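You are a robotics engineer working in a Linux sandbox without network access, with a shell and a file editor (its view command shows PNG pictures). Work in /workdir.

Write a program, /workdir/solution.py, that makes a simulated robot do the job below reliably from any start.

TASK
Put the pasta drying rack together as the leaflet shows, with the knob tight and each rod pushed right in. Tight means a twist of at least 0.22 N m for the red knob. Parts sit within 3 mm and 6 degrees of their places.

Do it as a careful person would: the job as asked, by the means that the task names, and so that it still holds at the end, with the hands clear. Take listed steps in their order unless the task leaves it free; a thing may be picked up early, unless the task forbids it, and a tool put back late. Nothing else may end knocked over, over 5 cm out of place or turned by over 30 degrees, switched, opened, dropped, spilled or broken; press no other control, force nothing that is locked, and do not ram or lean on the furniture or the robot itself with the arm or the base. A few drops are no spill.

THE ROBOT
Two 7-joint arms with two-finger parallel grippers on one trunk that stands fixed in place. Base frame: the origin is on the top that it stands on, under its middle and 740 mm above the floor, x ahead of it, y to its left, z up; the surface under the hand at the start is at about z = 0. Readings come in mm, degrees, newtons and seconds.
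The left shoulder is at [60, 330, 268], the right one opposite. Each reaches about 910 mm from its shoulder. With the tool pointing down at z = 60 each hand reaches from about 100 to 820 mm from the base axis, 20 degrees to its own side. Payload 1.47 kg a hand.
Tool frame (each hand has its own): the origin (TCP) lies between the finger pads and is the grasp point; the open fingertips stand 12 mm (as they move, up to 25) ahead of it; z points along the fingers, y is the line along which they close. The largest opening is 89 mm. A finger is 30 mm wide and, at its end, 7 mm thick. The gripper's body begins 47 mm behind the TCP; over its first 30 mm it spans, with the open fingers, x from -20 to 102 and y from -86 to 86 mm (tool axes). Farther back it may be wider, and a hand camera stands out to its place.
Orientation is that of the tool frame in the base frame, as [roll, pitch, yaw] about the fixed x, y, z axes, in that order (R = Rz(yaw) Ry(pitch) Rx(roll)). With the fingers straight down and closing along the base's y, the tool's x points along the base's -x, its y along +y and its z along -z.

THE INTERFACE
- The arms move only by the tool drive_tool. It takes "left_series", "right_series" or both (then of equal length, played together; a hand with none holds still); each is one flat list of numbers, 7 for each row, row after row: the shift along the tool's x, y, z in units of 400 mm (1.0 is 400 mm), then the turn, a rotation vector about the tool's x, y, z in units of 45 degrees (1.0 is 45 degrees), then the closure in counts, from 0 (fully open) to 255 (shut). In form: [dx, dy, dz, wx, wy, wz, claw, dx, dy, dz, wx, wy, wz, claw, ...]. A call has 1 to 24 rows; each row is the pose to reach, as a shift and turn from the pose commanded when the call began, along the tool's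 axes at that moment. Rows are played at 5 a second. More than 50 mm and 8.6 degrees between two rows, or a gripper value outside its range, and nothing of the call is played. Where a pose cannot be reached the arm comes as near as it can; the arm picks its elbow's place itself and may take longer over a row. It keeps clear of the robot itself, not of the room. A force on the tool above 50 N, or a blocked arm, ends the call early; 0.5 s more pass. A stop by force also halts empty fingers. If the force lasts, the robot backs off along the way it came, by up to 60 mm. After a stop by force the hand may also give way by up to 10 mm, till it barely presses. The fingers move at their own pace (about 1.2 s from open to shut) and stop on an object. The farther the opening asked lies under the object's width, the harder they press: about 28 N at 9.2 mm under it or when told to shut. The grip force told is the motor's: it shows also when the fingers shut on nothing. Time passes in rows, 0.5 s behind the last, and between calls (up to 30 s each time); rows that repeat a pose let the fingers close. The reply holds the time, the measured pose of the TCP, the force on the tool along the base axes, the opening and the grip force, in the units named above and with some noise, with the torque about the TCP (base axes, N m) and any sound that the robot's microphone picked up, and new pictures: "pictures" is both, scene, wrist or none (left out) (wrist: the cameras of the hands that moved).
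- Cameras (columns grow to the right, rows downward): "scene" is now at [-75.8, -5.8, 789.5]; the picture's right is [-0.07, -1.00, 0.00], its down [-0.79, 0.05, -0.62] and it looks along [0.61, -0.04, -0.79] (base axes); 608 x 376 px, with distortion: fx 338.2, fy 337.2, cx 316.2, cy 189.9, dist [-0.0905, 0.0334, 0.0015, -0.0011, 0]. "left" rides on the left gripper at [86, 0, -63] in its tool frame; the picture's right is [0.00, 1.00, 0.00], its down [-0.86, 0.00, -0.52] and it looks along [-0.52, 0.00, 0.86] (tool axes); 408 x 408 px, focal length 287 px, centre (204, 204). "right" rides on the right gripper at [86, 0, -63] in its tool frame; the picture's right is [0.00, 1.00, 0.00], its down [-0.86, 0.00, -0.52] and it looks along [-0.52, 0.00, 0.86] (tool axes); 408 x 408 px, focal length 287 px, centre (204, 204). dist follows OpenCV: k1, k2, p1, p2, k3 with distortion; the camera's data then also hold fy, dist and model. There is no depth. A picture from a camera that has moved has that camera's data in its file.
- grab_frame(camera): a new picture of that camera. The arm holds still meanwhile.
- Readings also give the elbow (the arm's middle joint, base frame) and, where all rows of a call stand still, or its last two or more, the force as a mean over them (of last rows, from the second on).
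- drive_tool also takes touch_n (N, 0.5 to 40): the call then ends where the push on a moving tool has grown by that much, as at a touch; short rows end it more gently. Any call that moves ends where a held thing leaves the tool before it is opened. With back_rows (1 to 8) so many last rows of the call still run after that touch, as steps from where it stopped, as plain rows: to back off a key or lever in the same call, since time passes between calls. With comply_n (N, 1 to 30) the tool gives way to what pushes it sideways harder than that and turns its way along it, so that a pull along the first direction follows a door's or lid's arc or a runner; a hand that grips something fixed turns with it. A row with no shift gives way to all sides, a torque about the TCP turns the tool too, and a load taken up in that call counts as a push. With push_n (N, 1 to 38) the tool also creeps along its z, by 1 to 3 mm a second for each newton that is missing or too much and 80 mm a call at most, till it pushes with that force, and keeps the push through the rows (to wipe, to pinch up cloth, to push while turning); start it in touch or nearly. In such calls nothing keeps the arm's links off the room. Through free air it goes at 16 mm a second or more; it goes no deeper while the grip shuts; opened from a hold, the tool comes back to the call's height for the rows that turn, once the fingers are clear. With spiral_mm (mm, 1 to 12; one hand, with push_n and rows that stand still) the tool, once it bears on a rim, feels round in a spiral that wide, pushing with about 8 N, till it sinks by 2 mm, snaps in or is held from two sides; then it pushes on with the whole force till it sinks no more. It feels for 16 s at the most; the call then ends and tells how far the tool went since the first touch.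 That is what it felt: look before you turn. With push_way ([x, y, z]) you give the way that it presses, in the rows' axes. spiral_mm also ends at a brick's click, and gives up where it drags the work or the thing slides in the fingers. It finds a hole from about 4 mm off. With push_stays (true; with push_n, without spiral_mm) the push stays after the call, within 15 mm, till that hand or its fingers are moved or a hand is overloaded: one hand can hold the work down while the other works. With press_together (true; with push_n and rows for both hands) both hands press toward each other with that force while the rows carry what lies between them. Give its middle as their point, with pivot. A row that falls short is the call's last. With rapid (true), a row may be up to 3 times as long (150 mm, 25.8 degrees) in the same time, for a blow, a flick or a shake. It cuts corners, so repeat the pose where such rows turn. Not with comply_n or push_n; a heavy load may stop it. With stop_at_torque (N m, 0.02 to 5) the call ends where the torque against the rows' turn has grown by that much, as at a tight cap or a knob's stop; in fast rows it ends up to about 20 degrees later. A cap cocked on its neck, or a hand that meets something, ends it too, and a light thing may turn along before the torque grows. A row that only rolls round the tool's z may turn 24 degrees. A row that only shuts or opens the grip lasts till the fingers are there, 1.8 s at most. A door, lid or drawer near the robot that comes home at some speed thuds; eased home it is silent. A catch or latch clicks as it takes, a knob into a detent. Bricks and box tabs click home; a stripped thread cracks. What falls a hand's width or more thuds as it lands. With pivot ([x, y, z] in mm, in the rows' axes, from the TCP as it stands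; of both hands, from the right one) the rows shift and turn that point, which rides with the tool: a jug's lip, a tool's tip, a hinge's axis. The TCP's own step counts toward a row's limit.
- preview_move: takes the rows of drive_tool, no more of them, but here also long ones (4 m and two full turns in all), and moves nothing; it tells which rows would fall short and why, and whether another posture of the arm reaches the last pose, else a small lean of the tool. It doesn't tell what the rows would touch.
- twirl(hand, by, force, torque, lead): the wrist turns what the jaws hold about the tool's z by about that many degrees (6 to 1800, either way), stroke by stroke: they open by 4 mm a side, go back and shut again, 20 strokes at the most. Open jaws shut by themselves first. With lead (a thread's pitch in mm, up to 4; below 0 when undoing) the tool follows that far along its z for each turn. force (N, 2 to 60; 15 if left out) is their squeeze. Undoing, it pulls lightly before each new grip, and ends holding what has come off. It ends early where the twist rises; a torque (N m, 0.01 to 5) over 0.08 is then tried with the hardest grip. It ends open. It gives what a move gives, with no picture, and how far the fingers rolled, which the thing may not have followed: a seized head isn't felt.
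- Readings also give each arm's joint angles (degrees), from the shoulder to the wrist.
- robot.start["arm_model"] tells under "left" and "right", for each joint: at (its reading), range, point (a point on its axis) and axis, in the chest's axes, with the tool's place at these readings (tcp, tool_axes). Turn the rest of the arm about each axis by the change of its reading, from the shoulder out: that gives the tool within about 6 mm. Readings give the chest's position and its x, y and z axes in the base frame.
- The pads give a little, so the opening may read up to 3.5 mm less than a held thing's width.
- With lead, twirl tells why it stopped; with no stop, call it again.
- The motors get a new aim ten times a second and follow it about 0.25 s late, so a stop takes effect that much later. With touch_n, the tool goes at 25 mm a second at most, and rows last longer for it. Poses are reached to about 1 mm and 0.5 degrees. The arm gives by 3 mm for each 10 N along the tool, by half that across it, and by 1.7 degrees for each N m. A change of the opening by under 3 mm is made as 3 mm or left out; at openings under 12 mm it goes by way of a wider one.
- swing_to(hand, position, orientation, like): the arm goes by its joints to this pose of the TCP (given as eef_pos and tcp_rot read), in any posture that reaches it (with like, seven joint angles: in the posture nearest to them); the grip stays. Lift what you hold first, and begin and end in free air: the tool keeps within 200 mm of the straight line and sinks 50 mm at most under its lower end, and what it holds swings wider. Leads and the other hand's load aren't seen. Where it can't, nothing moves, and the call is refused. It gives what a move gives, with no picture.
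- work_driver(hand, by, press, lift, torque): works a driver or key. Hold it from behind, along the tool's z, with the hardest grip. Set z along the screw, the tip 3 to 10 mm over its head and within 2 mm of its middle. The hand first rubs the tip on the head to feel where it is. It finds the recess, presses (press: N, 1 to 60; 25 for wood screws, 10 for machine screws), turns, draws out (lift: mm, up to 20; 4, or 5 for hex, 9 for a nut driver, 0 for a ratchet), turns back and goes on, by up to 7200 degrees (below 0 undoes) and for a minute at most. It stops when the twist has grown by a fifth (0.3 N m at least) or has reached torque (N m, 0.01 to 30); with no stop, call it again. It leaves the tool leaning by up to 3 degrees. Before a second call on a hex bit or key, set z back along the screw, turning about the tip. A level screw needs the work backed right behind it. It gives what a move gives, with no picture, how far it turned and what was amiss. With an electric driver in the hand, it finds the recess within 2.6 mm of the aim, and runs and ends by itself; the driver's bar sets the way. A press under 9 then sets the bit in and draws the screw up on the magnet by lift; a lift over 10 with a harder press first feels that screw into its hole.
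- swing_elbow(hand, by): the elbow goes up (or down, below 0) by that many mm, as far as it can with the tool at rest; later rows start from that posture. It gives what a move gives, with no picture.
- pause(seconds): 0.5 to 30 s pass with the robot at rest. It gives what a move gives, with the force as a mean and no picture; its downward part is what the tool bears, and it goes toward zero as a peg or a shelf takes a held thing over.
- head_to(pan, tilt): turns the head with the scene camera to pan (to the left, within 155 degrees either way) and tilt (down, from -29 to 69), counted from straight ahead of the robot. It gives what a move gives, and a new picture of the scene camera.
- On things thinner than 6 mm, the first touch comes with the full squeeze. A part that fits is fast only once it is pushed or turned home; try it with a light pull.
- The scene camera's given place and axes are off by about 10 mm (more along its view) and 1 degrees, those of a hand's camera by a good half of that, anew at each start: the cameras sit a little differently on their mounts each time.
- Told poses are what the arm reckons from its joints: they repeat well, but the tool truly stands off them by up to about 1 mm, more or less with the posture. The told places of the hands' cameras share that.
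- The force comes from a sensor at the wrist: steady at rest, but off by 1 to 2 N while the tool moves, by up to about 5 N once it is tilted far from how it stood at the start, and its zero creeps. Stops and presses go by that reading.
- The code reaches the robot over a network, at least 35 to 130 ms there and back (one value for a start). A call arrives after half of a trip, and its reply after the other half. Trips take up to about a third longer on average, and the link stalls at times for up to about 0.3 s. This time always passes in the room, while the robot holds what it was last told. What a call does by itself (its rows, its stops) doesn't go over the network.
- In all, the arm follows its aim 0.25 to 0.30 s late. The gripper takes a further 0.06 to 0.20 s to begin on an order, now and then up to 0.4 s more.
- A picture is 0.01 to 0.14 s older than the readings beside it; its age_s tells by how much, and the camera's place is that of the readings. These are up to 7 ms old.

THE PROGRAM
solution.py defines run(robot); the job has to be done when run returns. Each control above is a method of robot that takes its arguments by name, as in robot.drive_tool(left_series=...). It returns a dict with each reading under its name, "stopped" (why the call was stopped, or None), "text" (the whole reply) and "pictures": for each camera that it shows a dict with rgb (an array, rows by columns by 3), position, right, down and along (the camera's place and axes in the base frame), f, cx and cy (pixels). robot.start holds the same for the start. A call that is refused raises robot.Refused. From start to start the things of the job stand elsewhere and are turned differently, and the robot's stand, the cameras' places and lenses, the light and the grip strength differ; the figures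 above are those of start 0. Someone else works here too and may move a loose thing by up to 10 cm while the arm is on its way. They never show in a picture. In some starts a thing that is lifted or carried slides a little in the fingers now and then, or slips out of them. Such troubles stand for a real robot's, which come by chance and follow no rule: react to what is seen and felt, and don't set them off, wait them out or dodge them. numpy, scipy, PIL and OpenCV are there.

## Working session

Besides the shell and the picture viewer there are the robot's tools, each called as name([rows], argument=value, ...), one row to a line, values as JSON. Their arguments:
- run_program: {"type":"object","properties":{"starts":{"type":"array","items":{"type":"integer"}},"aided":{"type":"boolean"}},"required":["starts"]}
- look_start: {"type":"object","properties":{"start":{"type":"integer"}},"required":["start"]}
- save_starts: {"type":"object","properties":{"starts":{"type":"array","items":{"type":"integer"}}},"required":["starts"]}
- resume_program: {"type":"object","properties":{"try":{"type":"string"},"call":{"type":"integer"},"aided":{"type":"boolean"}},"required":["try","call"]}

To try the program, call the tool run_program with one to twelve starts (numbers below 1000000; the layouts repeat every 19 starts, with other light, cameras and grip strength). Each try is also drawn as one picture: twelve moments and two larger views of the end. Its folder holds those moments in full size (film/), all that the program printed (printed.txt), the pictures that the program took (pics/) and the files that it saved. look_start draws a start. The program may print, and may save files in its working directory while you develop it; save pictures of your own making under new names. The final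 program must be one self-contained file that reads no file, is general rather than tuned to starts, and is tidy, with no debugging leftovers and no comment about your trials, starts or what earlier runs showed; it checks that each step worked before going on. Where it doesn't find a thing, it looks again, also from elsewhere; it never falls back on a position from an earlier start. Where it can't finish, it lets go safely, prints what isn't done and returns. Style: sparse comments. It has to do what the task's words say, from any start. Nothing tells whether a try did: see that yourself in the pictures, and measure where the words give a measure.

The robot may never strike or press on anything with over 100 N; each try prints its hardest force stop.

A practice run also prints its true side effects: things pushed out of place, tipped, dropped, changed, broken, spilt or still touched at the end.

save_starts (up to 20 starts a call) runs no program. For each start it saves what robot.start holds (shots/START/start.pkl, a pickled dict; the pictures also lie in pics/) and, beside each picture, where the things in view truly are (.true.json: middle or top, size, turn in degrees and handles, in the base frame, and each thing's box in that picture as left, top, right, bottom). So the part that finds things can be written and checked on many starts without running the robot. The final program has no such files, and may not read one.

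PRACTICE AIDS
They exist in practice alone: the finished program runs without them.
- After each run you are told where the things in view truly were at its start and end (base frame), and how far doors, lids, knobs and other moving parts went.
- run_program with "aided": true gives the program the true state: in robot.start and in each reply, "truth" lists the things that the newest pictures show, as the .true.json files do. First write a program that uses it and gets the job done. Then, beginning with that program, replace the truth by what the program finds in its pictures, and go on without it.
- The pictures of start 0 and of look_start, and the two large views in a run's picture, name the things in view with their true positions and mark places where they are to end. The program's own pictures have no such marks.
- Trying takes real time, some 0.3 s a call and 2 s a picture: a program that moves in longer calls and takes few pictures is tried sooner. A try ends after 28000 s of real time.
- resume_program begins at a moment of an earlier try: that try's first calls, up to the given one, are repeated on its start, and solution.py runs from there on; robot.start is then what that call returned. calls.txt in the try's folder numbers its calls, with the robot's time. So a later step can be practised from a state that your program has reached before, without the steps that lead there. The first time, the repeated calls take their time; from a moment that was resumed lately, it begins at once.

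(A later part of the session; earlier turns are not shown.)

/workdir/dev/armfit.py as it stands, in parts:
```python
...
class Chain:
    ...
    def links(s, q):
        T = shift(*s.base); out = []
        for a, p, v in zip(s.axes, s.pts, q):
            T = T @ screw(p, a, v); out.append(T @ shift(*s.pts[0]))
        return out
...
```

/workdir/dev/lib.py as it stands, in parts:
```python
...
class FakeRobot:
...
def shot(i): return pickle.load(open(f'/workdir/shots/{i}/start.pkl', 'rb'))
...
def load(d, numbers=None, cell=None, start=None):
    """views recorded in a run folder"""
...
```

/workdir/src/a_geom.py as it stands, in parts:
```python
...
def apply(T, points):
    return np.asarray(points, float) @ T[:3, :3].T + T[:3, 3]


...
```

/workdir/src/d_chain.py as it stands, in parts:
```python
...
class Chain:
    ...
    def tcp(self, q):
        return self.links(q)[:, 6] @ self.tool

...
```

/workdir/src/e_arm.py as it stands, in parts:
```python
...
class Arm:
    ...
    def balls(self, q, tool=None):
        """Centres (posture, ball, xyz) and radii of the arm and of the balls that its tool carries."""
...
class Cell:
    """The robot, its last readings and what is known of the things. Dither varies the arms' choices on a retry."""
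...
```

```bash
cd /workdir; cat src/f_parts.py src/g_grasp.py
```

```text
# ---------------------------------------------------------------- finding the parts

class Part(Body):
    """A part of the rack. Its rests are the ways it may lie: (pose on the floor, period of yaw, doubt in its lean).

    It looks the same when turned by one of its twins, or turned over by one of its flips.
    Its aim is the base and seat that it is meant for, and how far out of that seat it can stick."""

    def __init__(self, name, shape, colour, rests, twins, grasps, flips=()):
        super().__init__(name, shape)
        self.colour, self.rests, self.twins, self.grasps = colour, rests, twins, grasps
        self.flips = [np.eye(4), *flips]
        self.play = self.origin = self.held_width = self.aim = None


def resting(shape, R=np.eye(4), period=360, lean_doubt=1.0, lift=0.0):
    skin = apply(R, shape.skin)
    return shift(*-apply(R, shape.middle)[:2], lift - skin[:, 2].min()) @ R, period, lean_doubt


def spins(n):
    return [turn(EZ, 360 * k / n) for k in range(n)]


def make_parts():
    side, parts = turn(EY, 90), []
    for name in ('notched foot', 'arched foot'):
        s = foot_shape(name == 'notched foot')
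        rests = [resting(s, period=180), resting(s, period=180, lean_doubt=4, lift=4)]
        parts.append(Part(name, s, 'pale', rests, spins(2), foot_grasps()))
    s = post_shape()
    rests = [resting(s, side, lift=9), resting(s, side, lean_doubt=3)]
    parts.append(Part('post', s, 'pale', rests, spins(4), post_grasps()))
    for name, first_bore in FIRST_BORE.items():
        s = hub_shape(first_bore)
        rests = [resting(s, period=90, lean_doubt=10), resting(s, side, lean_doubt=8), resting(s, turn(EY, 180), 90, 10)]
        parts.append(Part(name, s, name[:4], rests, spins(4), hub_grasps()))
    s = collar_shape()
    rests = [resting(s, period=90, lean_doubt=3), resting(s, turn(EY, 30), lean_doubt=10),
             resting(s, turn(EY, 30) @ turn(EZ, 45), lean_doubt=10), resting(s, side, 180, 20)]
    parts.append(Part('collar', s, 'red', rests, spins(4), collar_grasps(), [shift(z=COLLAR_H) @ turn(EX, 180)]))
    s = washer_shape()
    rests = [resting(s, period=1, lift=8), resting(s, period=1, lean_doubt=8)]
    parts.append(Part('washer', s, 'pale', rests, spins(12), washer_grasps()))
    s = knob_shape()
    rests = [resting(s, period=1, lean_doubt=2), resting(s, turn(EY, 70), lean_doubt=12), resting(s, turn(EY, 180), 1, 15)]
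    parts.append(Part('knob', s, 'red', rests, spins(12), knob_grasps()))
    s = rod_shape()
    rests = [resting(s, side, 180, lift=12), resting(s, side, 180, 3)]
    parts += [Part(f'rod {k + 1}', s, 'pale', rests, spins(12), rod_grasps(), [turn(EX, 180)]) for k in range(8)]
    return parts


def colour_of(views, body, scenery):
    tints = [tint for tint in (view.tint(body, scenery) for view in views) if tint is not None]
    if not tints:
        return None
    red, yellow, light = np.median(tints, 0)
    return 'red' if red - yellow > 0.2 else 'dark' if light < -0.34 and red - yellow > -0.1 else 'pale'


def best_views(views, body, scenery, n):
    """The views that show most of the body, and largest."""
    middle = apply(body.T, body.shape.middle)
    worth = [view.edges(body, scenery)[2].sum() / np.linalg.norm(view.camera[:3, 3] - middle) for view in views]
    return [views[k] for k in np.argsort(worth)[::-1][:n] if worth[k] > 0.3 * max(worth)]


def overlaps(body, others):
    points = apply(body.T, body.shape.middle + 0.6 * (body.shape.skin[::7] - body.shape.middle))
    for other in others:
        if other is not body and not other.hand:
            local = apply(inv(other.T), points)
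            inside = sum((local @ faces[:, :3].T - faces[:, 3]).max(1) < 0 for faces in other.shape.solids)
            if (inside > 0).mean() > 0.3:
                return True
    return False


def search(part, views, ground, scenery, slack=(0.7, 0.12), keep=8, sure=0.74, least=0.6):
    """Looks for the part all over the ground. Sets its pose and returns the support, or 0 if it isn't there."""
    old, best, others = part.T, (least, None), [b for b in scenery if b is not part]
    for rest, period, lean_doubt in part.rests:
        for _, part.T in ground.scan(part.shape, rest, period, keep):
            near = best_views(views, part, others, 3)
            if overlaps(part, others) or colour_of(near, part, others) != part.colour:
                continue
            slide = 2 + lean_doubt / 4
            doubt = (slide, slide, slide, lean_doubt, lean_doubt, 3 + lean_doubt)
            score = locate(near, part, doubt, others, [slack] * len(near), int(200 * lean_doubt))
            if score > best[0] and not overlaps(part, others):
                best = score, part.T
            if best[0] > sure:
                break
        if best[0] > sure:
            break
    part.T = old if best[1] is None else best[1]
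    return 0 if best[1] is None else best[0]
# ---------------------------------------------------------------- grasps

Grasp = namedtuple('Grasp', 'T width opening cost')


def grip(point, yaw, pitch, beyond, width, opening, cost=0.0):
    """A grasp with the fingertips beyond a point of the part. The camera's side heads along yaw and is raised by pitch."""
    T = shift(*point) @ turn(EZ, yaw) @ turn(EY, -pitch) @ turn(EX, 180) @ shift(z=beyond - finger_tip(width))
    return Grasp(T, width, opening, cost)


def pinch(point, yaw, pitch, below, width, opening, cost=0.0):
    """A grip from above that ends `below` the point. Pitched, it reaches there with the fingers' lower corners."""
    cos, sin = np.cos(np.radians(pitch)), abs(np.sin(np.radians(pitch)))
    tips = apply(turn(EZ, yaw), (np.sign(pitch) * cos * (15 - 2.5 / max(sin, 1 / 6)), 0, 15 * sin - below))
    return grip(point + tips, yaw, pitch, 0, width, opening, cost + abs(pitch) / 12)


def sideways(point, pitches, width, opening):
    """Grasps for a round part that has tipped over."""
    return [grip(point, yaw, k * pitch, 8, width, opening, 4 + pitch / 12) for yaw in range(0, 360, 30) for pitch in pitches for k in (1, -1)]


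def foot_grasps():
    """Beside the notch, with the camera over the hole."""
    return [pinch((44 * k, 0, 12), 90 + 90 * k, pitch, 8, 44, 62) for k in (1, -1) for pitch in (0, 15, -15, 30, -30)]


def post_grasps():
    """Across two flats of the shaft, slanted so that the post can be stood up."""
    grasps = []
    for yaw in range(0, 360, 90):
        for slant, cost in ((45, 0), (55, 0.3), (65, 1), (80, 3), (100, 5), (120, 6)):
            for k in (1, -1):
                T = shift(z=POST_SHOULDER + 32) @ turn(EZ, yaw) @ turn(EY, -k * slant) @ turn(EX, 180) @ shift(z=-14)
                grasps.append(Grasp(T, 15.2, 36, cost + (k < 0)))
    return grasps


def hub_grasps():
    grasps = [pinch((0, 0, 32), yaw, pitch, 5, 34, 56, pitch != 0) for yaw in range(0, 360, 15) for pitch in (0, 25, -25, 40, -40)]
    grasps += [pinch((0, 0, 13), yaw, pitch, 9, 72, OPEN, 4) for yaw in range(0, 360, 30) for pitch in (0, 25, -25, 45, -45)]
    return grasps + sideways((0, 0, 13), (70, 115), 72, OPEN)


def collar_grasps():
    grasps = [pinch((0, 0, 8), yaw, pitch, 5, 34, 56) for yaw in range(0, 360, 15) for pitch in (0, 15, -15, 30, -30, 45)]
    return grasps + sideways((0, 0, 16), (70,), 34, 56)


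def washer_grasps():
    return [pinch((0, 0, 0), yaw, pitch, 3, 34, 52) for yaw in range(0, 360, 30) for pitch in (0, 15, -15, 30, -30)]


def knob_grasps():
    grasps = [pinch((0, 0, 20), yaw, pitch, 9, 34, 56, 2 * (pitch != 0)) for yaw in range(0, 360, 30) for pitch in (0, 25, -25, 45, -45)]
    return grasps + sideways((0, 0, 21), (70, 115), 34, 56)


def rod_grasps():
    """For a rod that lies with its x down: on the half that stays outside, short of the rail; or shallow, off the table."""
    grasps = [pinch((16 - pitch / 3, 0, 0), 0, pitch, 9, 10, 26) for pitch in (0, -20, 20)]
    grasps += [pinch((x, 0, 0), 0, 0, 3.4, 10, 22, 8) for x in (16, 30, 0)]
    return [g._replace(T=turn(EY, -90) @ g.T) for g in grasps]


# The other hand's holds on the rack, in the post's frame: on the pale hub's rim, or over knob, washer and boss.
SIDE_HOLDS = [grip((0, 0, POST_SHOULDER + 13), yaw, pitch, 14, 72, OPEN, cost)
              for yaw in range(0, 360, 20) for pitch, cost in ((85, 0), (70, 0.3), (-85, 0), (-70, 0.3))]
TOP_HOLDS = [grip((0, 0, 258), yaw, pitch, beyond, 34, 56, abs(pitch) / 60)
             for yaw in range(0, 360, 30) for pitch, beyond in ((0, 15), (25, 9.5), (-25, 9.5), (-45, 6))]
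```

```bash
cd /workdir/dev; export OMP_NUM_THREADS=1; python3 t_ref.py '036_*'; cat > t_ref2.py <<'E'
from lib import *
np.set_printoptions(precision=0, suppress=True)
G=[];S=[];H=[]
for f in sorted(glob.glob('/workdir/runs/*/swings.pkl')):
    h=open(f,'rb')
    while 1:
        try: r=pickle.load(h)
        except EOFError: break
        G.append(r['args']['like']);H.append(r['args']['hand'])
G=np.array(G);H=np.array(H)
print(len(G))
for hand in ('left','right'):
    g=G[H==hand]
    print(hand,len(g)); print(np.percentile(g,[0,1,5,50,95,99,100],axis=0))
    print(g[g[:,5]>100])
E
python3 t_ref2.py
```

```text
stray sink other own wrist trunk slack turn dist
29/ref_01 l [  5.   0.  69. 204.  57. 241.  23.  22.  68.] [  19.   31.  -28.  114.   76.  128. -140.] [  17.   45.  -27.  115.   98.  136. -152.]
33/ref_01 l [  2.   0.  63. 233. 105. 330.  38.  40.  48.] [   8.   57.   12.   53.   59.  117. -116.] [  -5.   53.   20.   92.   80.  112. -137.]
33/ref_02 l [ 20.   0.  49. 233.  88. 308.  37.  39.  48.] [   8.   57.   12.   53.   59.  117. -116.] [  15.   52.   -7.   92.   95.  127. -138.]
33/ref_03 l [  6.   0.  61. 233. 105. 316.  21.  66.  70.] [   8.   57.   12.   53.   59.  117. -116.] [ -11.   39.   21.  119.   92.  103. -154.]
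33/ref_04 l [ 53.   0.  59. 236.  75. 130.  26. 114. 442.] [  -9.  -23.   -4.  111.   -2.   91. -103.] [  33.   40.  -27.  120.  112.  128. -149.]
33/ref_05 l [ 34.   0.  77. 272. 113. 130.  38.  81. 456.] [  -9.  -23.   -4.  111.   -2.   91. -103.] [  -5.   53.   20.   92.   80.  112. -137.]
34/ref_01 l [  1.   0.  84. 250.  99. 313.  38.  10.  24.] [   4.   46.    2.   89.   80.  114. -134.] [   2.   56.    6.   87.   85.  121. -137.]
34/ref_02 l [  2.   0.  84. 237.  89. 313.  38.  12.  24.] [   4.   46.    2.   89.   80.  114. -134.] [   9.   56.   -3.   87.   91.  126. -137.]
34/ref_03 l [ 47.   0.  43. 298. 154.  29.  56.  83. 386.] [ 51. -34.  12. 125.  10.  69. 106.] [ 53.  28.   8.  94. -60.  45.  23.]
37/ref_01 r [ 73.   0. 158. 339. 131. 154.  37.  88. 295.] [ 24.  10.   4. 122. -24.  65. -49.] [ 41. -10. -15. 144. -45. -23.  31.]
37/ref_02 r [ 60.   0. 155. 343. 134. 156.  35.  85. 295.] [ 24.  10.   4. 122. -24.  65. -49.] [ 63. -13. -32. 146. -27. -20.  13.]
1120
[[  0.   0.  22. 105.  74. -45.   5.   0.   1.]
 [  0.   0.  34. 160.  92. -34.  13.   8.  26.]
 [  2.   0.  40. 193. 105.  44.  20.  11.  49.]
 [ 16.   0. 126. 287. 141. 158.  49.  50. 187.]
 [ 78.   1. 401. 366. 163. 234.  78. 192. 478.]
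 [103.  13. 421. 377. 164. 278.  84. 242. 546.]
 [125.  30. 434. 381. 165. 314.  90. 259. 627.]]
1120
left 577
[[ -23.  -71.  -84.   46. -118.  -59. -158.]
 [ -15.  -61.  -69.   50.  -97.  -48. -151.]
 [  -5.  -43.  -34.   67.  -66.   15. -144.]
 [  23.   -9.   -7.  119.    1.   61.   23.]
 [  74.   40.   16.  158.   68.  112.  138.]
 [ 110.   49.   27.  166.   83.  124.  151.]
 [ 135.   69.   45.  176.  157.  128.  160.]]
[[ 112.  -56.  -74.   94.  -44.  115. -144.]
 [  67.  -18.  -32.   87.  -19.  105. -147.]
 [  11.   26.   -7.   70.   33.  113.   24.]
 [   9.   38.   -4.   54.   42.  121.   49.]
 [   9.   38.   -3.   61.   43.  117.   53.]
 [  21.   24.  -28.  114.   66.  124. -134.]
 [  20.   31.  -28.  114.   76.  128. -140.]
 [  20.   13.  -34.  131.   64.  128. -143.]
 [  -0.   25.   -4.   81.   46.  106.   56.]
 [  18.   32.  -25.  100.   75.  117.   42.]
 [  17.   41.  -24.   99.   75.  115.   34.]
 [  22.   -3.    3.   83.   -1.  101.  128.]
 [  21.   -3.    4.   83.   -0.  101.  128.]
 [  16.   32.   13.   57.   27.  101.  -44.]
 [ 109.  -56.  -73.   95.  -44.  114. -142.]
 [  64.  -18.  -31.   87.  -19.  104. -146.]
 [  -5.   16.  -14.  115.   66.  107. -138.]
 [   0.   22.  -19.   97.    1.  118.   -6.]
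 [  10.    9.  -11.   90.   27.  102.   69.]
 [   1.   36.   -3.   61.   39.  124.   48.]
 [   1.   36.   -3.   61.   39.  124.   48.]
 [  27.   28.  -19.   50.   38.  117.  -23.]
 [ 119.  -55.  -76.   91.  -45.  115. -147.]
 [  71.  -17.  -33.   85.  -20.  105. -149.]
 [   9.   12.  -26.  136.   76.  118. -149.]
 [  10.   29.  -20.  118.   87.  117. -147.]
 [  10.   39.   -3.   60.   43.  117.   55.]
 [  10.   39.   -3.   57.   44.  119.   56.]
 [  10.   39.   -3.   57.   44.  119.   56.]
 [  -5.   12.   -5.  133.   68.  100.   32.]
 [  33.   31.   10.   62.    5.  100. -141.]
 [   7.   69.   12.   50.   72.  124. -117.]
 [   8.   57.   10.   53.   60.  118. -117.]
 [  10.   42.   15.   56.   39.  107.   68.]
 [  -5.   36.   24.   83.   63.  102.   63.]
 [   6.   46.   -1.   89.   81.  116. -134.]
 [   3.   46.   26.   54.   31.  107.   68.]
 [   3.   46.   26.   53.   31.  107.   69.]
 [   3.   47.   27.   50.   31.  109.   71.]
 [   3.   47.   27.   50.   31.  109.   71.]
 [ 111.  -58.  -69.  100.  -43.  114. -139.]
 [  85.  -19.  -50.   92.  -13.  104. -147.]
 [  21.   19.  -28.   81.   40.  106.   56.]
 [  22.   41.  -33.   61.   55.  127.   44.]
 [  25.   13.  -31.   92.   43.  106.   45.]
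 [  25.   20.  -31.   92.   52.  106.   51.]
 [  26.   20.  -33.   92.   53.  107.   51.]
 [  29.   20.  -36.   90.   54.  109.   52.]
 [  29.   20.  -36.   90.   54.  109.   52.]
 [  23.   19.  -33.   78.   55.  117.   61.]
 [  28.  -43.  -21.  114.  -15.  107.  -82.]
 [  24.   19.  -25.  119.   83.  100.   42.]
 [  22.   29.  -23.  118.   85.  101.   33.]
 [  18.   11.  -25.  136.   74.  100.   31.]
 [ 114.  -56.  -70.  101.  -41.  112. -135.]
 [  71.  -17.  -30.   90.  -17.  103. -139.]
 [  19.   46.  -20.   49.   56.  122.   55.]
 [  23.   49.  -31.   46.   65.  128.   56.]
 [  11.   46.   -2.   47.   46.  120.   61.]
 [  20.   34.  -23.  111.   83.  104.   34.]
 [  17.   15.  -24.  130.   73.  103.   32.]
 [  19.    5.    8.   73.   -0.  101.  117.]]
right 543
[[ -60.  -47.  -71.   27.  -90.  -64. -164.]
 [ -58.  -45.  -43.   44.  -47.  -23. -157.]
 [ -48.  -28.  -20.   59.  -20.   35. -138.]
 [  22.    7.    2.  106.    5.   74.   -7.]
 [  45.   36.   31.  142.   54.  104.  130.]
 [  81.   51.   38.  154.   73.  111.  153.]
 [ 152.   57.   54.  158.   86.  123.  160.]]
[[  14.   47.   11.   60.   45.  110. -121.]
 [  40.   28.    5.   43.   -3.  109.  -13.]
 [   8.   45.   26.   49.   24.  108.   70.]
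 [   8.   57.   23.   48.   29.  102.   66.]
 [  21.   16.   -5.   68.   47.  100.   89.]
 [  31.   39.   13.   50.    2.  105. -139.]
 [  48.   38.    1.   41.   -1.  100.  -11.]
 [  43.   40.   13.   39.   -9.  102. -158.]
 [  82.  -20.  -45.   76.  -16.  118. -149.]
 [  34.   28.   13.   44.   -6.  109.  -79.]
 [  38.   28.    7.   44.   -3.  109.  -93.]
 [  23.   51.   28.   27.    0.  119.   58.]
 [   7.   57.   23.   47.   29.  103.   66.]
 [  21.   32.   -4.   67.   42.  104.   63.]
 [  21.   31.   -4.   68.   41.  103.   63.]
 [  31.  -14.  -25.   90.   -6.  103.  -84.]
 [  22.   20.  -14.   97.   48.  100. -132.]
 [  28.    8.    6.   65.   -1.  107. -100.]
 [  13.   10.  -16.  104.   46.  101.   51.]
 [  22.   30.   -2.   46.   19.  123.   46.]
 [  24.   22.   -3.   72.   17.  106.   40.]
 [  21.  -14.  -17.   90.   -4.  103.   49.]
 [  16.   18.  -11.   86.   40.  104.   54.]
 [  24.   22.   -3.   71.   17.  107.   40.]
 [  24.   22.   -3.   72.   17.  106.   41.]
 [  19.  -13.  -15.   90.   -4.  103.   48.]
 [  81.  -27.  -42.   89.  -19.  111. -144.]
 [   6.  -13.   -5.   90.   -1.  102.  -89.]
 [   7.   27.    8.   74.   43.  110. -119.]
 [   8.   29.    7.   83.   41.  102. -127.]
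 [  25.   12.   12.   67.   -2.  101. -119.]
 [  22.   12.   16.   67.   -3.  101. -105.]
 [  11.   39.   -3.   69.   41.  109.   49.]
 [  11.   49.   -1.   56.   42.  110.   52.]
 [  13.   32.   -3.   65.   37.  111.   55.]
 [  -0.  -13.    0.   90.    0.  102.   45.]
 [  -0.  -13.    0.   90.    0.  102.   45.]
 [  42.   34.    7.   37.   -3.  108.  -73.]
 [  15.   34.    9.   66.   33.  100. -116.]
 [  35.   20.    6.   56.   -2.  105.  -97.]
 [  29.   19.   15.   58.   -5.  104.   -7.]
 [   3.   53.   24.   54.   28.  103.   62.]
 [   9.   46.   11.   57.   45.  110. -118.]
 [   2.   24.   10.   80.   45.  114. -122.]
 [ -49.  -19.   24.   92.    8.  105.  -69.]
 [  18.   33.   -4.   64.   40.  108.   59.]
 [  81.  -21.  -45.   76.  -16.  118. -149.]
 [  36.  -15.  -28.   90.   -7.  103.  -83.]
 [  10.   37.    8.   78.   50.  101. -124.]
 [  34.   25.    7.   49.   -3.  107. -109.]
 [  16.  -13.  -13.   90.   -3.  103.   48.]
 [  18.   31.   -4.   67.   41.  104.   62.]
 [  18.   31.   -4.   68.   42.  103.   63.]
 [  18.   31.   -4.   67.   41.  104.   62.]
 [  20.  -13.  -16.   90.   -4.  103.   94.]]
```

```bash
cd /workdir/dev; export OMP_NUM_THREADS=1; cat > t_ref3.py <<'E'
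from lib import *
np.set_printoptions(precision=0, suppress=True)
def feats(state,args,n):
    cell=Cell(FakeRobot({**shot(n),**state})); arm=cell.arms[args['hand']]; goal=np.array(args['like']); q=np.linspace(arm.q,goal,20)
    C,r=arm.balls(q); nb=len(arm.chain.balls); link=np.r_[arm.chain.balls[:,0],np.full(len(r)-nb,7)]
    T=arm.chain.tcp(goal)[0]
    low=[(C[:,link==l,2]-r[link==l]).min() for l in (3,4,5,7)]
    L=arm.chain.links(goal)[0]
    wr=apply(L[4],arm.chain.points[5]); el=apply(L[2],arm.chain.points[3])
    return np.r_[low,T[:3,3],100*T[2,2],100*T[2,0],wr,el]
print('low3 low4 low5 low7 | tcp | z.z x.z | wrist | elbow')
for f in sorted(glob.glob('/workdir/runs/036*/ref_*.pkl')):
    r=pickle.load(open(f,'rb')); n=int(f.split('start')[1].split('/')[0])%19
    print(f[-13:-4],r['args']['hand'][0],feats(r['state'],r['args'],n))
A=[]
for f in sorted(glob.glob('/workdir/runs/036*/swings.pkl')):
    n=int(f.split('start')[1].split('/')[0])%19; h=open(f,'rb')
    while 1:
        try: r=pickle.load(h)
        except EOFError: break
        if r['before']: A.append(feats(r['before'],r['args'],n))
A=np.array(A); print(len(A)); print(np.nanpercentile(A,[0,1,5,50,95,99,100],axis=0))
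print(A[np.argsort(A[:,:3].min(1))[:25]])
E
python3 t_ref3.py
```

```text
low3 low4 low5 low7 | tcp | z.z x.z | wrist | elbow
29/ref_01 l [238. 116.  70. 117. 489. 130. 223.  44.  90. 498. 384. 174. 296. 284. 443.]
33/ref_01 l [233. 113.  87. 134. 502.   4. 240.  44.  90. 581. 243. 181. 325. 337. 403.]
33/ref_02 l [236. 114.  87. 134. 502.   4. 240.  44.  90. 581. 242. 182. 315. 269. 409.]
33/ref_03 l [258. 135.  87. 134. 475.  14. 240.  44.  90. 486. 267. 193. 282. 353. 465.]
33/ref_04 l [254. 129.  87. 134. 475.  14. 240.  44.  90. 480. 267. 190. 261. 227. 462.]
33/ref_05 l [233. 113.  87. 134. 502.   4. 240.  44.  90. 581. 243. 181. 325. 337. 403.]
34/ref_01 l [218.  97.  71. 118. 520.  31. 224.  44.  90. 598. 270. 165. 332. 316. 389.]
34/ref_02 l [219.  97.  71. 118. 520.  31. 224.  44.  90. 598. 270. 165. 329. 292. 389.]
34/ref_03 l [ 410.  388.  283.  185.  485. -206.  212.  -71.   25.  323. -112.  390.  165.  180.  503.]
37/ref_01 r [ 413.  351.  227.   99.  482.    6.  340.  -42.   91.  333. -200.  386.   67. -342.  565.]
37/ref_02 r [ 413.  350.  227.   99.  482.    6.  340.  -42.   91.  314. -187.  377.   74. -363.  563.]
1120
[[ 245.  138.  112.   43.  194. -533.   72. -100. -100.  103. -495.  180. -138. -434.  327.]
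 [ 293.  179.  139.   48.  303. -420.   79. -100. -100.  164. -402.  253. -107. -372.  416.]
 [ 333.  242.  187.   57.  339. -360.  103. -100.  -81.  222. -362.  322.  -50. -343.  460.]
 [ 426.  379.  309.  201.  467.   28.  301.  -96.   -0.  400.   29.  490.  110.  221.  547.]
 [ 505.  525.  440.  326.  627.  420.  426.  -47.   68.  589.  414.  651.  269.  412.  565.]
 [ 516.  572.  511.  385.  660.  423.  484.   -8.   95.  632.  422.  715.  305.  523.  566.]
 [ 518.  641.  571.  442.  775.  581.  685.   19.   99.  681.  493.  782.  348.  559.  566.]]
[[ 300.  192.  112.   60.  400.  420.  398. -100.    0.  324.  414.  645.  -13.  375.  553.]
 [ 300.  193.  112.   60.  514.  112.   78.  -48.   88.  571.  293.  254.  284.  273.  455.]
 [ 314.  201.  112.   61.  400.  420.  398. -100.   -0.  324.  412.  645.  -12.  365.  555.]
 [ 313.  201.  112.   61.  485.  211.   79.  -48.   88.  485.  397.  258.  249.  288.  494.]
 [ 312.  199.  112.   61.  488.  159.   79.  -48.   88.  486.  347.  257.  241.  262.  494.]
 [ 309.  193.  113.   49.  504.   89.   79.  -48.   88.  496.  278.  254.  238.  241.  489.]
 [ 310.  193.  113.   60.  400.  420.  398. -100.    0.  324.  414.  645.  -12.  374.  553.]
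 [ 314.  199.  113.   61.  400.  420.  398. -100.    0.  324.  421.  645.  -13.  408.  546.]
 [ 300.  187.  136.   53.  620.  -63.  237.  -50.    0.  557.  141.  382.  252.  278.  490.]
 [ 300.  188.  136.   53.  746.  188.   77.  -64.   -4.  609.  309.  260.  305.  320.  436.]
 [ 258.  138.  137.  109.  423.   54.  127.  -48.   88.  289.  269.  180.  221.  335.  518.]
 [ 259.  139.  138.  110.  343.  114.  168.  -48.   88.  220.  335.  221.  124.  336.  559.]
 [ 359.  278.  146.   48.  402.   33.  306.  -59.  -81.  235.  174.  444.    8.  422.  546.]
 [ 359.  278.  147.   48.  405.  411.   89.  -64.  -58.  284.  310.  293.   65.  350.  565.]
 [ 307.  196.  150.   75.  228.  351.  156.  -49.   19.  379.  448.  343.  120.  350.  559.]
 [ 245.  150.  154.  176.  529.  -11.  246.   19.   98.  676.  201.  232.  348.  284.  327.]
 [ 293.  179.  151.   76.  429.   75.  220.   -8. -100.  503.  310.  298.  230.  374.  508.]
 [ 274.  168.  151.   76.  438.   13.  220.   -8. -100.  536. -214.  293.  269. -344.  480.]
 [ 321.  200.  151.   76.  404.  126.  219.   -9. -100.  418.  369.  306.  166.  319.  546.]
 [ 293.  179.  152.   77.  512.   18.  180.   -8. -100.  581.  256.  253.  302.  361.  439.]
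 [ 307.  199.  152.   77.  506.  110.  180.   -9. -100.  572.  345.  264.  285.  283.  457.]
 [ 281.  173.  152.   77.  503.   33.  270.  -16.  -99.  589. -197.  348.  285. -332.  463.]
 [ 320.  199.  152.   77.  495.  105.  180.   -9. -100.  514.  348.  264.  251.  335.  496.]
 [ 289.  178.  152.   77.  502.  -14.  180.   -9. -100.  604.  212.  252.  315.  318.  421.]
 [ 316.  199.  152.   77.  508.   81.  180.   -9. -100.  528.  325.  264.  258.  279.  484.]]
```

```bash
cd /workdir/dev; cat t_meas.py; cat yawtrace.py; cat swivel.py; cat lib.py; cat build.py
```

```text
"""replays the measure calls of the rod steps: error of the hubs against the truth"""
from lib import *
import lib, re
d='/workdir/runs/'+sys.argv[1]; mode=sys.argv[2]; V=len(sys.argv)>3
if mode=='old':
    src=open('/workdir/bak/ctx8a/i_handle.py').read(); import textwrap
    exec(textwrap.dedent(src[src.index('    def measure(self'):src.index('    def line_up(')]), vars(lib)); Handler.measure=lib.measure
if not V: lib.note=lambda *a:None
job=job_from(d+'/cp_10.pkl')
for r in job.rods: r.base=r.seat=None
if mode!='old':
    for p in job.rack[3:]: p.seat,p.play=p.place,(0.1,0.1,0.1,0.05,0.05,float(os.environ.get('HY',0.5)))
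    job.parts['post'].play=(0.4,0.4,0.3,float(os.environ.get('PL',0.5)),float(os.environ.get('PL',0.5)),float(os.environ.get('PY',1.5)))
L=open(d+'/notes.txt').read().splitlines(); L=L[next(i for i,l in enumerate(L) if '== 10 ' in l):]
last=None; earlier=None; fresh=False; E=[]; t0=time.process_time()
for l in L:
    n=int(re.match(r'\[\d+ v(\d+)\]',l)[1]) if l.startswith('[') else 0
    if ' watch ' in l: fresh=True
    if ' in True' in l or ' in False' in l or 'MISHAP' in l: earlier=None
    if ' team ' in l: one=True
    if 'find notched' in l: job.rack[0].T=[T for nm,T,h in pickle.load(open(f'{d}/v{n+1:03d}.pkl','rb'))['bodies'] if nm=='notched foot'][0]
    if re.search(r'\]    0\.\d\d/',l):
        ns=[n-1] if earlier is not None and n-last==1 else [n-2,n-1]
        _,vs=load(d,ns,job); views=vs+([earlier] if earlier is not None else [])
        if fresh: earlier=vs[1]; fresh=False
        last=n
        names={nm for nm,T,h in vs[-1].rec['bodies']}
        for nm,T,h in vs[-1].rec['bodies']:
            if nm.startswith('rod'): job.parts[nm].T,job.parts[nm].hand=T,h
        for r in job.rods:
            if (r in job.bodies)!=(r.name in names): (job.bodies.remove if r in job.bodies else job.bodies.append)(r)
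        try: job.measure(views); ok=''
        except Failed: ok='FAILED'
        e=[]
        for h in ('pale hub','dark hub'):
            t=[t for v in vs for t in v.rec['state'].get('truth',[]) if t['name']==h]; T=job.parts[h].T
            e+=[*(apply(T,(0,0,19))-t[-1]['centre'])[:2], wrap(heading(T[:3,0])-t[-1]['yaw'],90)] if t else [np.nan]*3
        if V: print(ns, np.array(e), ok)
        if not ok: E.append(e)
E=np.array(E); med=np.nanmedian(E,0)
print(sys.argv[1],mode,len(E),'median',med,'rms',np.sqrt(np.nanmean((E-med)**2,0)),'max',np.nanmax(np.abs(E-med),0),f'{(time.process_time()-t0)/len(E):.2f}s')
"""estimated against true yaw (mod 90) per view"""
from lib import *
d='/workdir/runs/'+sys.argv[1]; N={'post':'rack post','collar':'red collar'}
for n in range(int(sys.argv[2]),int(sys.argv[3])+1):
    r=pickle.load(open(f'{d}/v{n:03d}.pkl','rb')); s=r['state']; tr={t['name']:t for t in s.get('truth',[])}; out=[]
    for nm,T,h in r['bodies']:
        if nm in ('notched foot','post','pale hub','dark hub','collar') and N.get(nm,nm) in tr:
            if h: T=pose(Rotation.from_euler('xyz',s[h+'_tcp_rot'],degrees=True).as_matrix(),s[h+'_eef_pos'])@T
            t=tr[N.get(nm,nm)]
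            if h or T[2,3]>100 or nm in('post','notched foot'): out.append(f"{nm[:4]}{'*' if h else ''} est {wrap(heading(T[:3,0]),90):.1f} true {wrap(t['yaw'],90):.0f} tilt {lean(T):.1f}/{t['tilt']}")
    print(n,r['hand'],' | '.join(out))
"""true lateral offset of each rod's middle from its bore's axis, averaged over the last views"""
import pickle,glob,sys,numpy as np
np.set_printoptions(precision=1,suppress=True,linewidth=200)
A=[]
for d in sorted(sum((glob.glob('/workdir/runs/'+a) for a in sys.argv[1:]),[])):
    T={}
    for f in sorted(glob.glob(d+'/v*.pkl'))[-2:]:
        for t in pickle.load(open(f,'rb'))['state'].get('truth',[]): T[(t['name'],tuple(np.round(np.array(t['centre'])/20)))]=t
    T=list(T.values()); hubs={t['name']:t for t in T if 'hub' in t['name']}; out=[]
    for t in T:
        if t['name']=='drying rod' and t['centre'][2]>150:
            up=t['centre'][2]>200; h=hubs['dark hub' if up else 'pale hub']
            v=np.subtract(t['centre'],h['centre']); a=np.degrees(np.arctan2(v[1],v[0]))
            e=(a-h['yaw']-45*up+45)%90-45; out.append((up,round(a/45)*45,np.radians(e)*89.5,v[2]+19-13.7))
    out.sort(); A+=out
    print(d[-7:],' '.join(f"{'U' if u else 'L'}{a}:{e:+.1f}" for u,a,e,z in out))
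A=np.array(A,float); print('rms',A[:,2].std(),'>2.5:',(np.abs(A[:,2])>2.5).mean(),'droop',A[:,3].mean(), 'corr', np.corrcoef(np.abs(A[:,2]),A[:,3])[0,1])
"""from lib import *  : loads all of src into this namespace, with helpers for offline work"""
import glob, pickle, sys, json, time, os
for _f in sorted(glob.glob('/workdir/src/[a-y]_*.py')):
    exec(compile(open(_f).read(), _f, 'exec'))
np.set_printoptions(precision=2, suppress=True, linewidth=200)
note = print
class FakeRobot:
    class Refused(Exception): pass
    def __init__(s, start): s.start = start
def shot(i): return pickle.load(open(f'/workdir/shots/{i}/start.pkl', 'rb'))
def truth(i):
    seen = {}
    for c in ['scene', 'left', 'right']:
        for t in json.load(open(f'/workdir/shots/{i}/pics/000_{c}.true.json'))['things']: seen[(t['name'], tuple(t['centre']))] = t
    return list(seen.values())
def paint(view, bodies, scenery=(), sc=2, camera=None):
    im = cv2.resize(np.ascontiguousarray(view.rgb[..., ::-1]), None, fx=sc, fy=sc, interpolation=cv2.INTER_CUBIC)
    for k, b in enumerate(bodies):
        P = view.edges(b, scenery, camera)[0]
        for p in (view.project(P, camera)[0] + .5) * sc - .5: cv2.circle(im, tuple(np.round(p * 8).astype(int)), 8, [(0, 255, 0), (255, 255, 0), (255, 0, 255), (0, 255, 255)][k % 4], -1, cv2.LINE_AA, 3)
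    return im
def mosaic(ims, cols, out='/tmp/s.png'):
    h = max(i.shape[0] for i in ims); w = max(i.shape[1] for i in ims)
    W = np.zeros(((len(ims) + cols - 1) // cols * h, cols * w, 3), np.uint8)
    for k, im in enumerate(ims): W[k // cols * h:k // cols * h + im.shape[0], k % cols * w:k % cols * w + im.shape[1]] = im
    cv2.imwrite(out, W)
def rundir(i):
    return sorted(d for d in glob.glob(f'/workdir/runs/00[678]_start{i}'))[-1]
def load(d, numbers=None, cell=None, start=None):
    """views recorded in a run folder"""
    out = []
    for f in sorted(glob.glob(d + '/v*.pkl')):
        n = int(f[-7:-4])
        if numbers is not None and n not in numbers: continue
        r = pickle.load(open(f, 'rb'))
        if cell is None:
            cell = Cell(FakeRobot(shot(int(d.split('start')[-1].split('_')[0].strip('/')) % 19) if start is None else start))
        cell.state.update(r['state']); cell.mounts.update(r['mounts'])
        v = cell.view(r['picture'], r['hand']); v.rec = r; v.number = n; out.append(v)
    return cell, out
def bgr(v): return np.ascontiguousarray(v.rgb[..., ::-1])
def run_truth(vs):
    seen = {}
    for v in vs:
        for t in v.rec['state'].get('truth', []): seen[(t['name'], tuple(t['centre']))] = t
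    return list(seen.values())
def survey_data(i):
    c,vs=load(rundir(i)); m,T=pickle.load(open(f'/workdir/dev/cache/cal{i}.pkl','rb'))
    c.mounts.update(m)
    for v in vs[1:]: v.camera=v.tools[v.hand]@m[v.hand]
    return c,vs,T
def ortho(v,xs,ys,z):
    P=np.dstack([*np.meshgrid(xs,ys,indexing='ij'),np.full((len(xs),len(ys)),z)])
    uv,ins=v.project(P)
    return cv2.remap(bgr(v),uv.astype(np.float32),None,cv2.INTER_CUBIC)*ins[...,None].astype(np.uint8)
def job_from(path, cls=None, start=None):
    """an offline job from a checkpoint"""
    ns = globals()
    if 'restore' not in ns:
        src = open('/workdir/dev/rec.py').read()
        exec(src[src.index('_PROPS ='):src.index('class _Enough')], ns); ns['_calls'] = [0]
    d = pickle.load(open(path, 'rb'))
    n = int(path.split('start')[-1].split('/')[0].split('_')[0]) % 19
    return restore(cls or Builder, FakeRobot({**shot(n), **d['state']}), d)
"""build.py main.py [checkpoint.pkl] -> solution.py ; build.py final"""
import sys, glob, base64, zlib, pickle
src = '\n\n'.join(open(f).read().rstrip('\n') + '\n' for f in sorted(glob.glob('/workdir/src/[a-z]_*.py')))
if sys.argv[1] == 'final':
    out = ''.join(l for l in src.splitlines(True) if not l.rstrip().endswith('#DEV'))
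else:
    out = src + open('/workdir/dev/rec.py').read()
    if len(sys.argv) > 2:
        raw = open(sys.argv[2], 'rb').read(); print('resume at call', pickle.loads(raw)['calls'])
        out += f"CP = _pk.loads(_zl.decompress(_b64.b64decode({base64.b64encode(zlib.compress(raw))!r})))\n"
    else: out += 'CP = None\n'
    import os
    out += f"LAST = {os.environ.get('LAST', 99)}\n" + (open(sys.argv[1]).read() if sys.argv[1] != 'dev' else '')
compile(out, 'solution.py', 'exec')
open('/workdir/solution.py', 'w').write(out)
```

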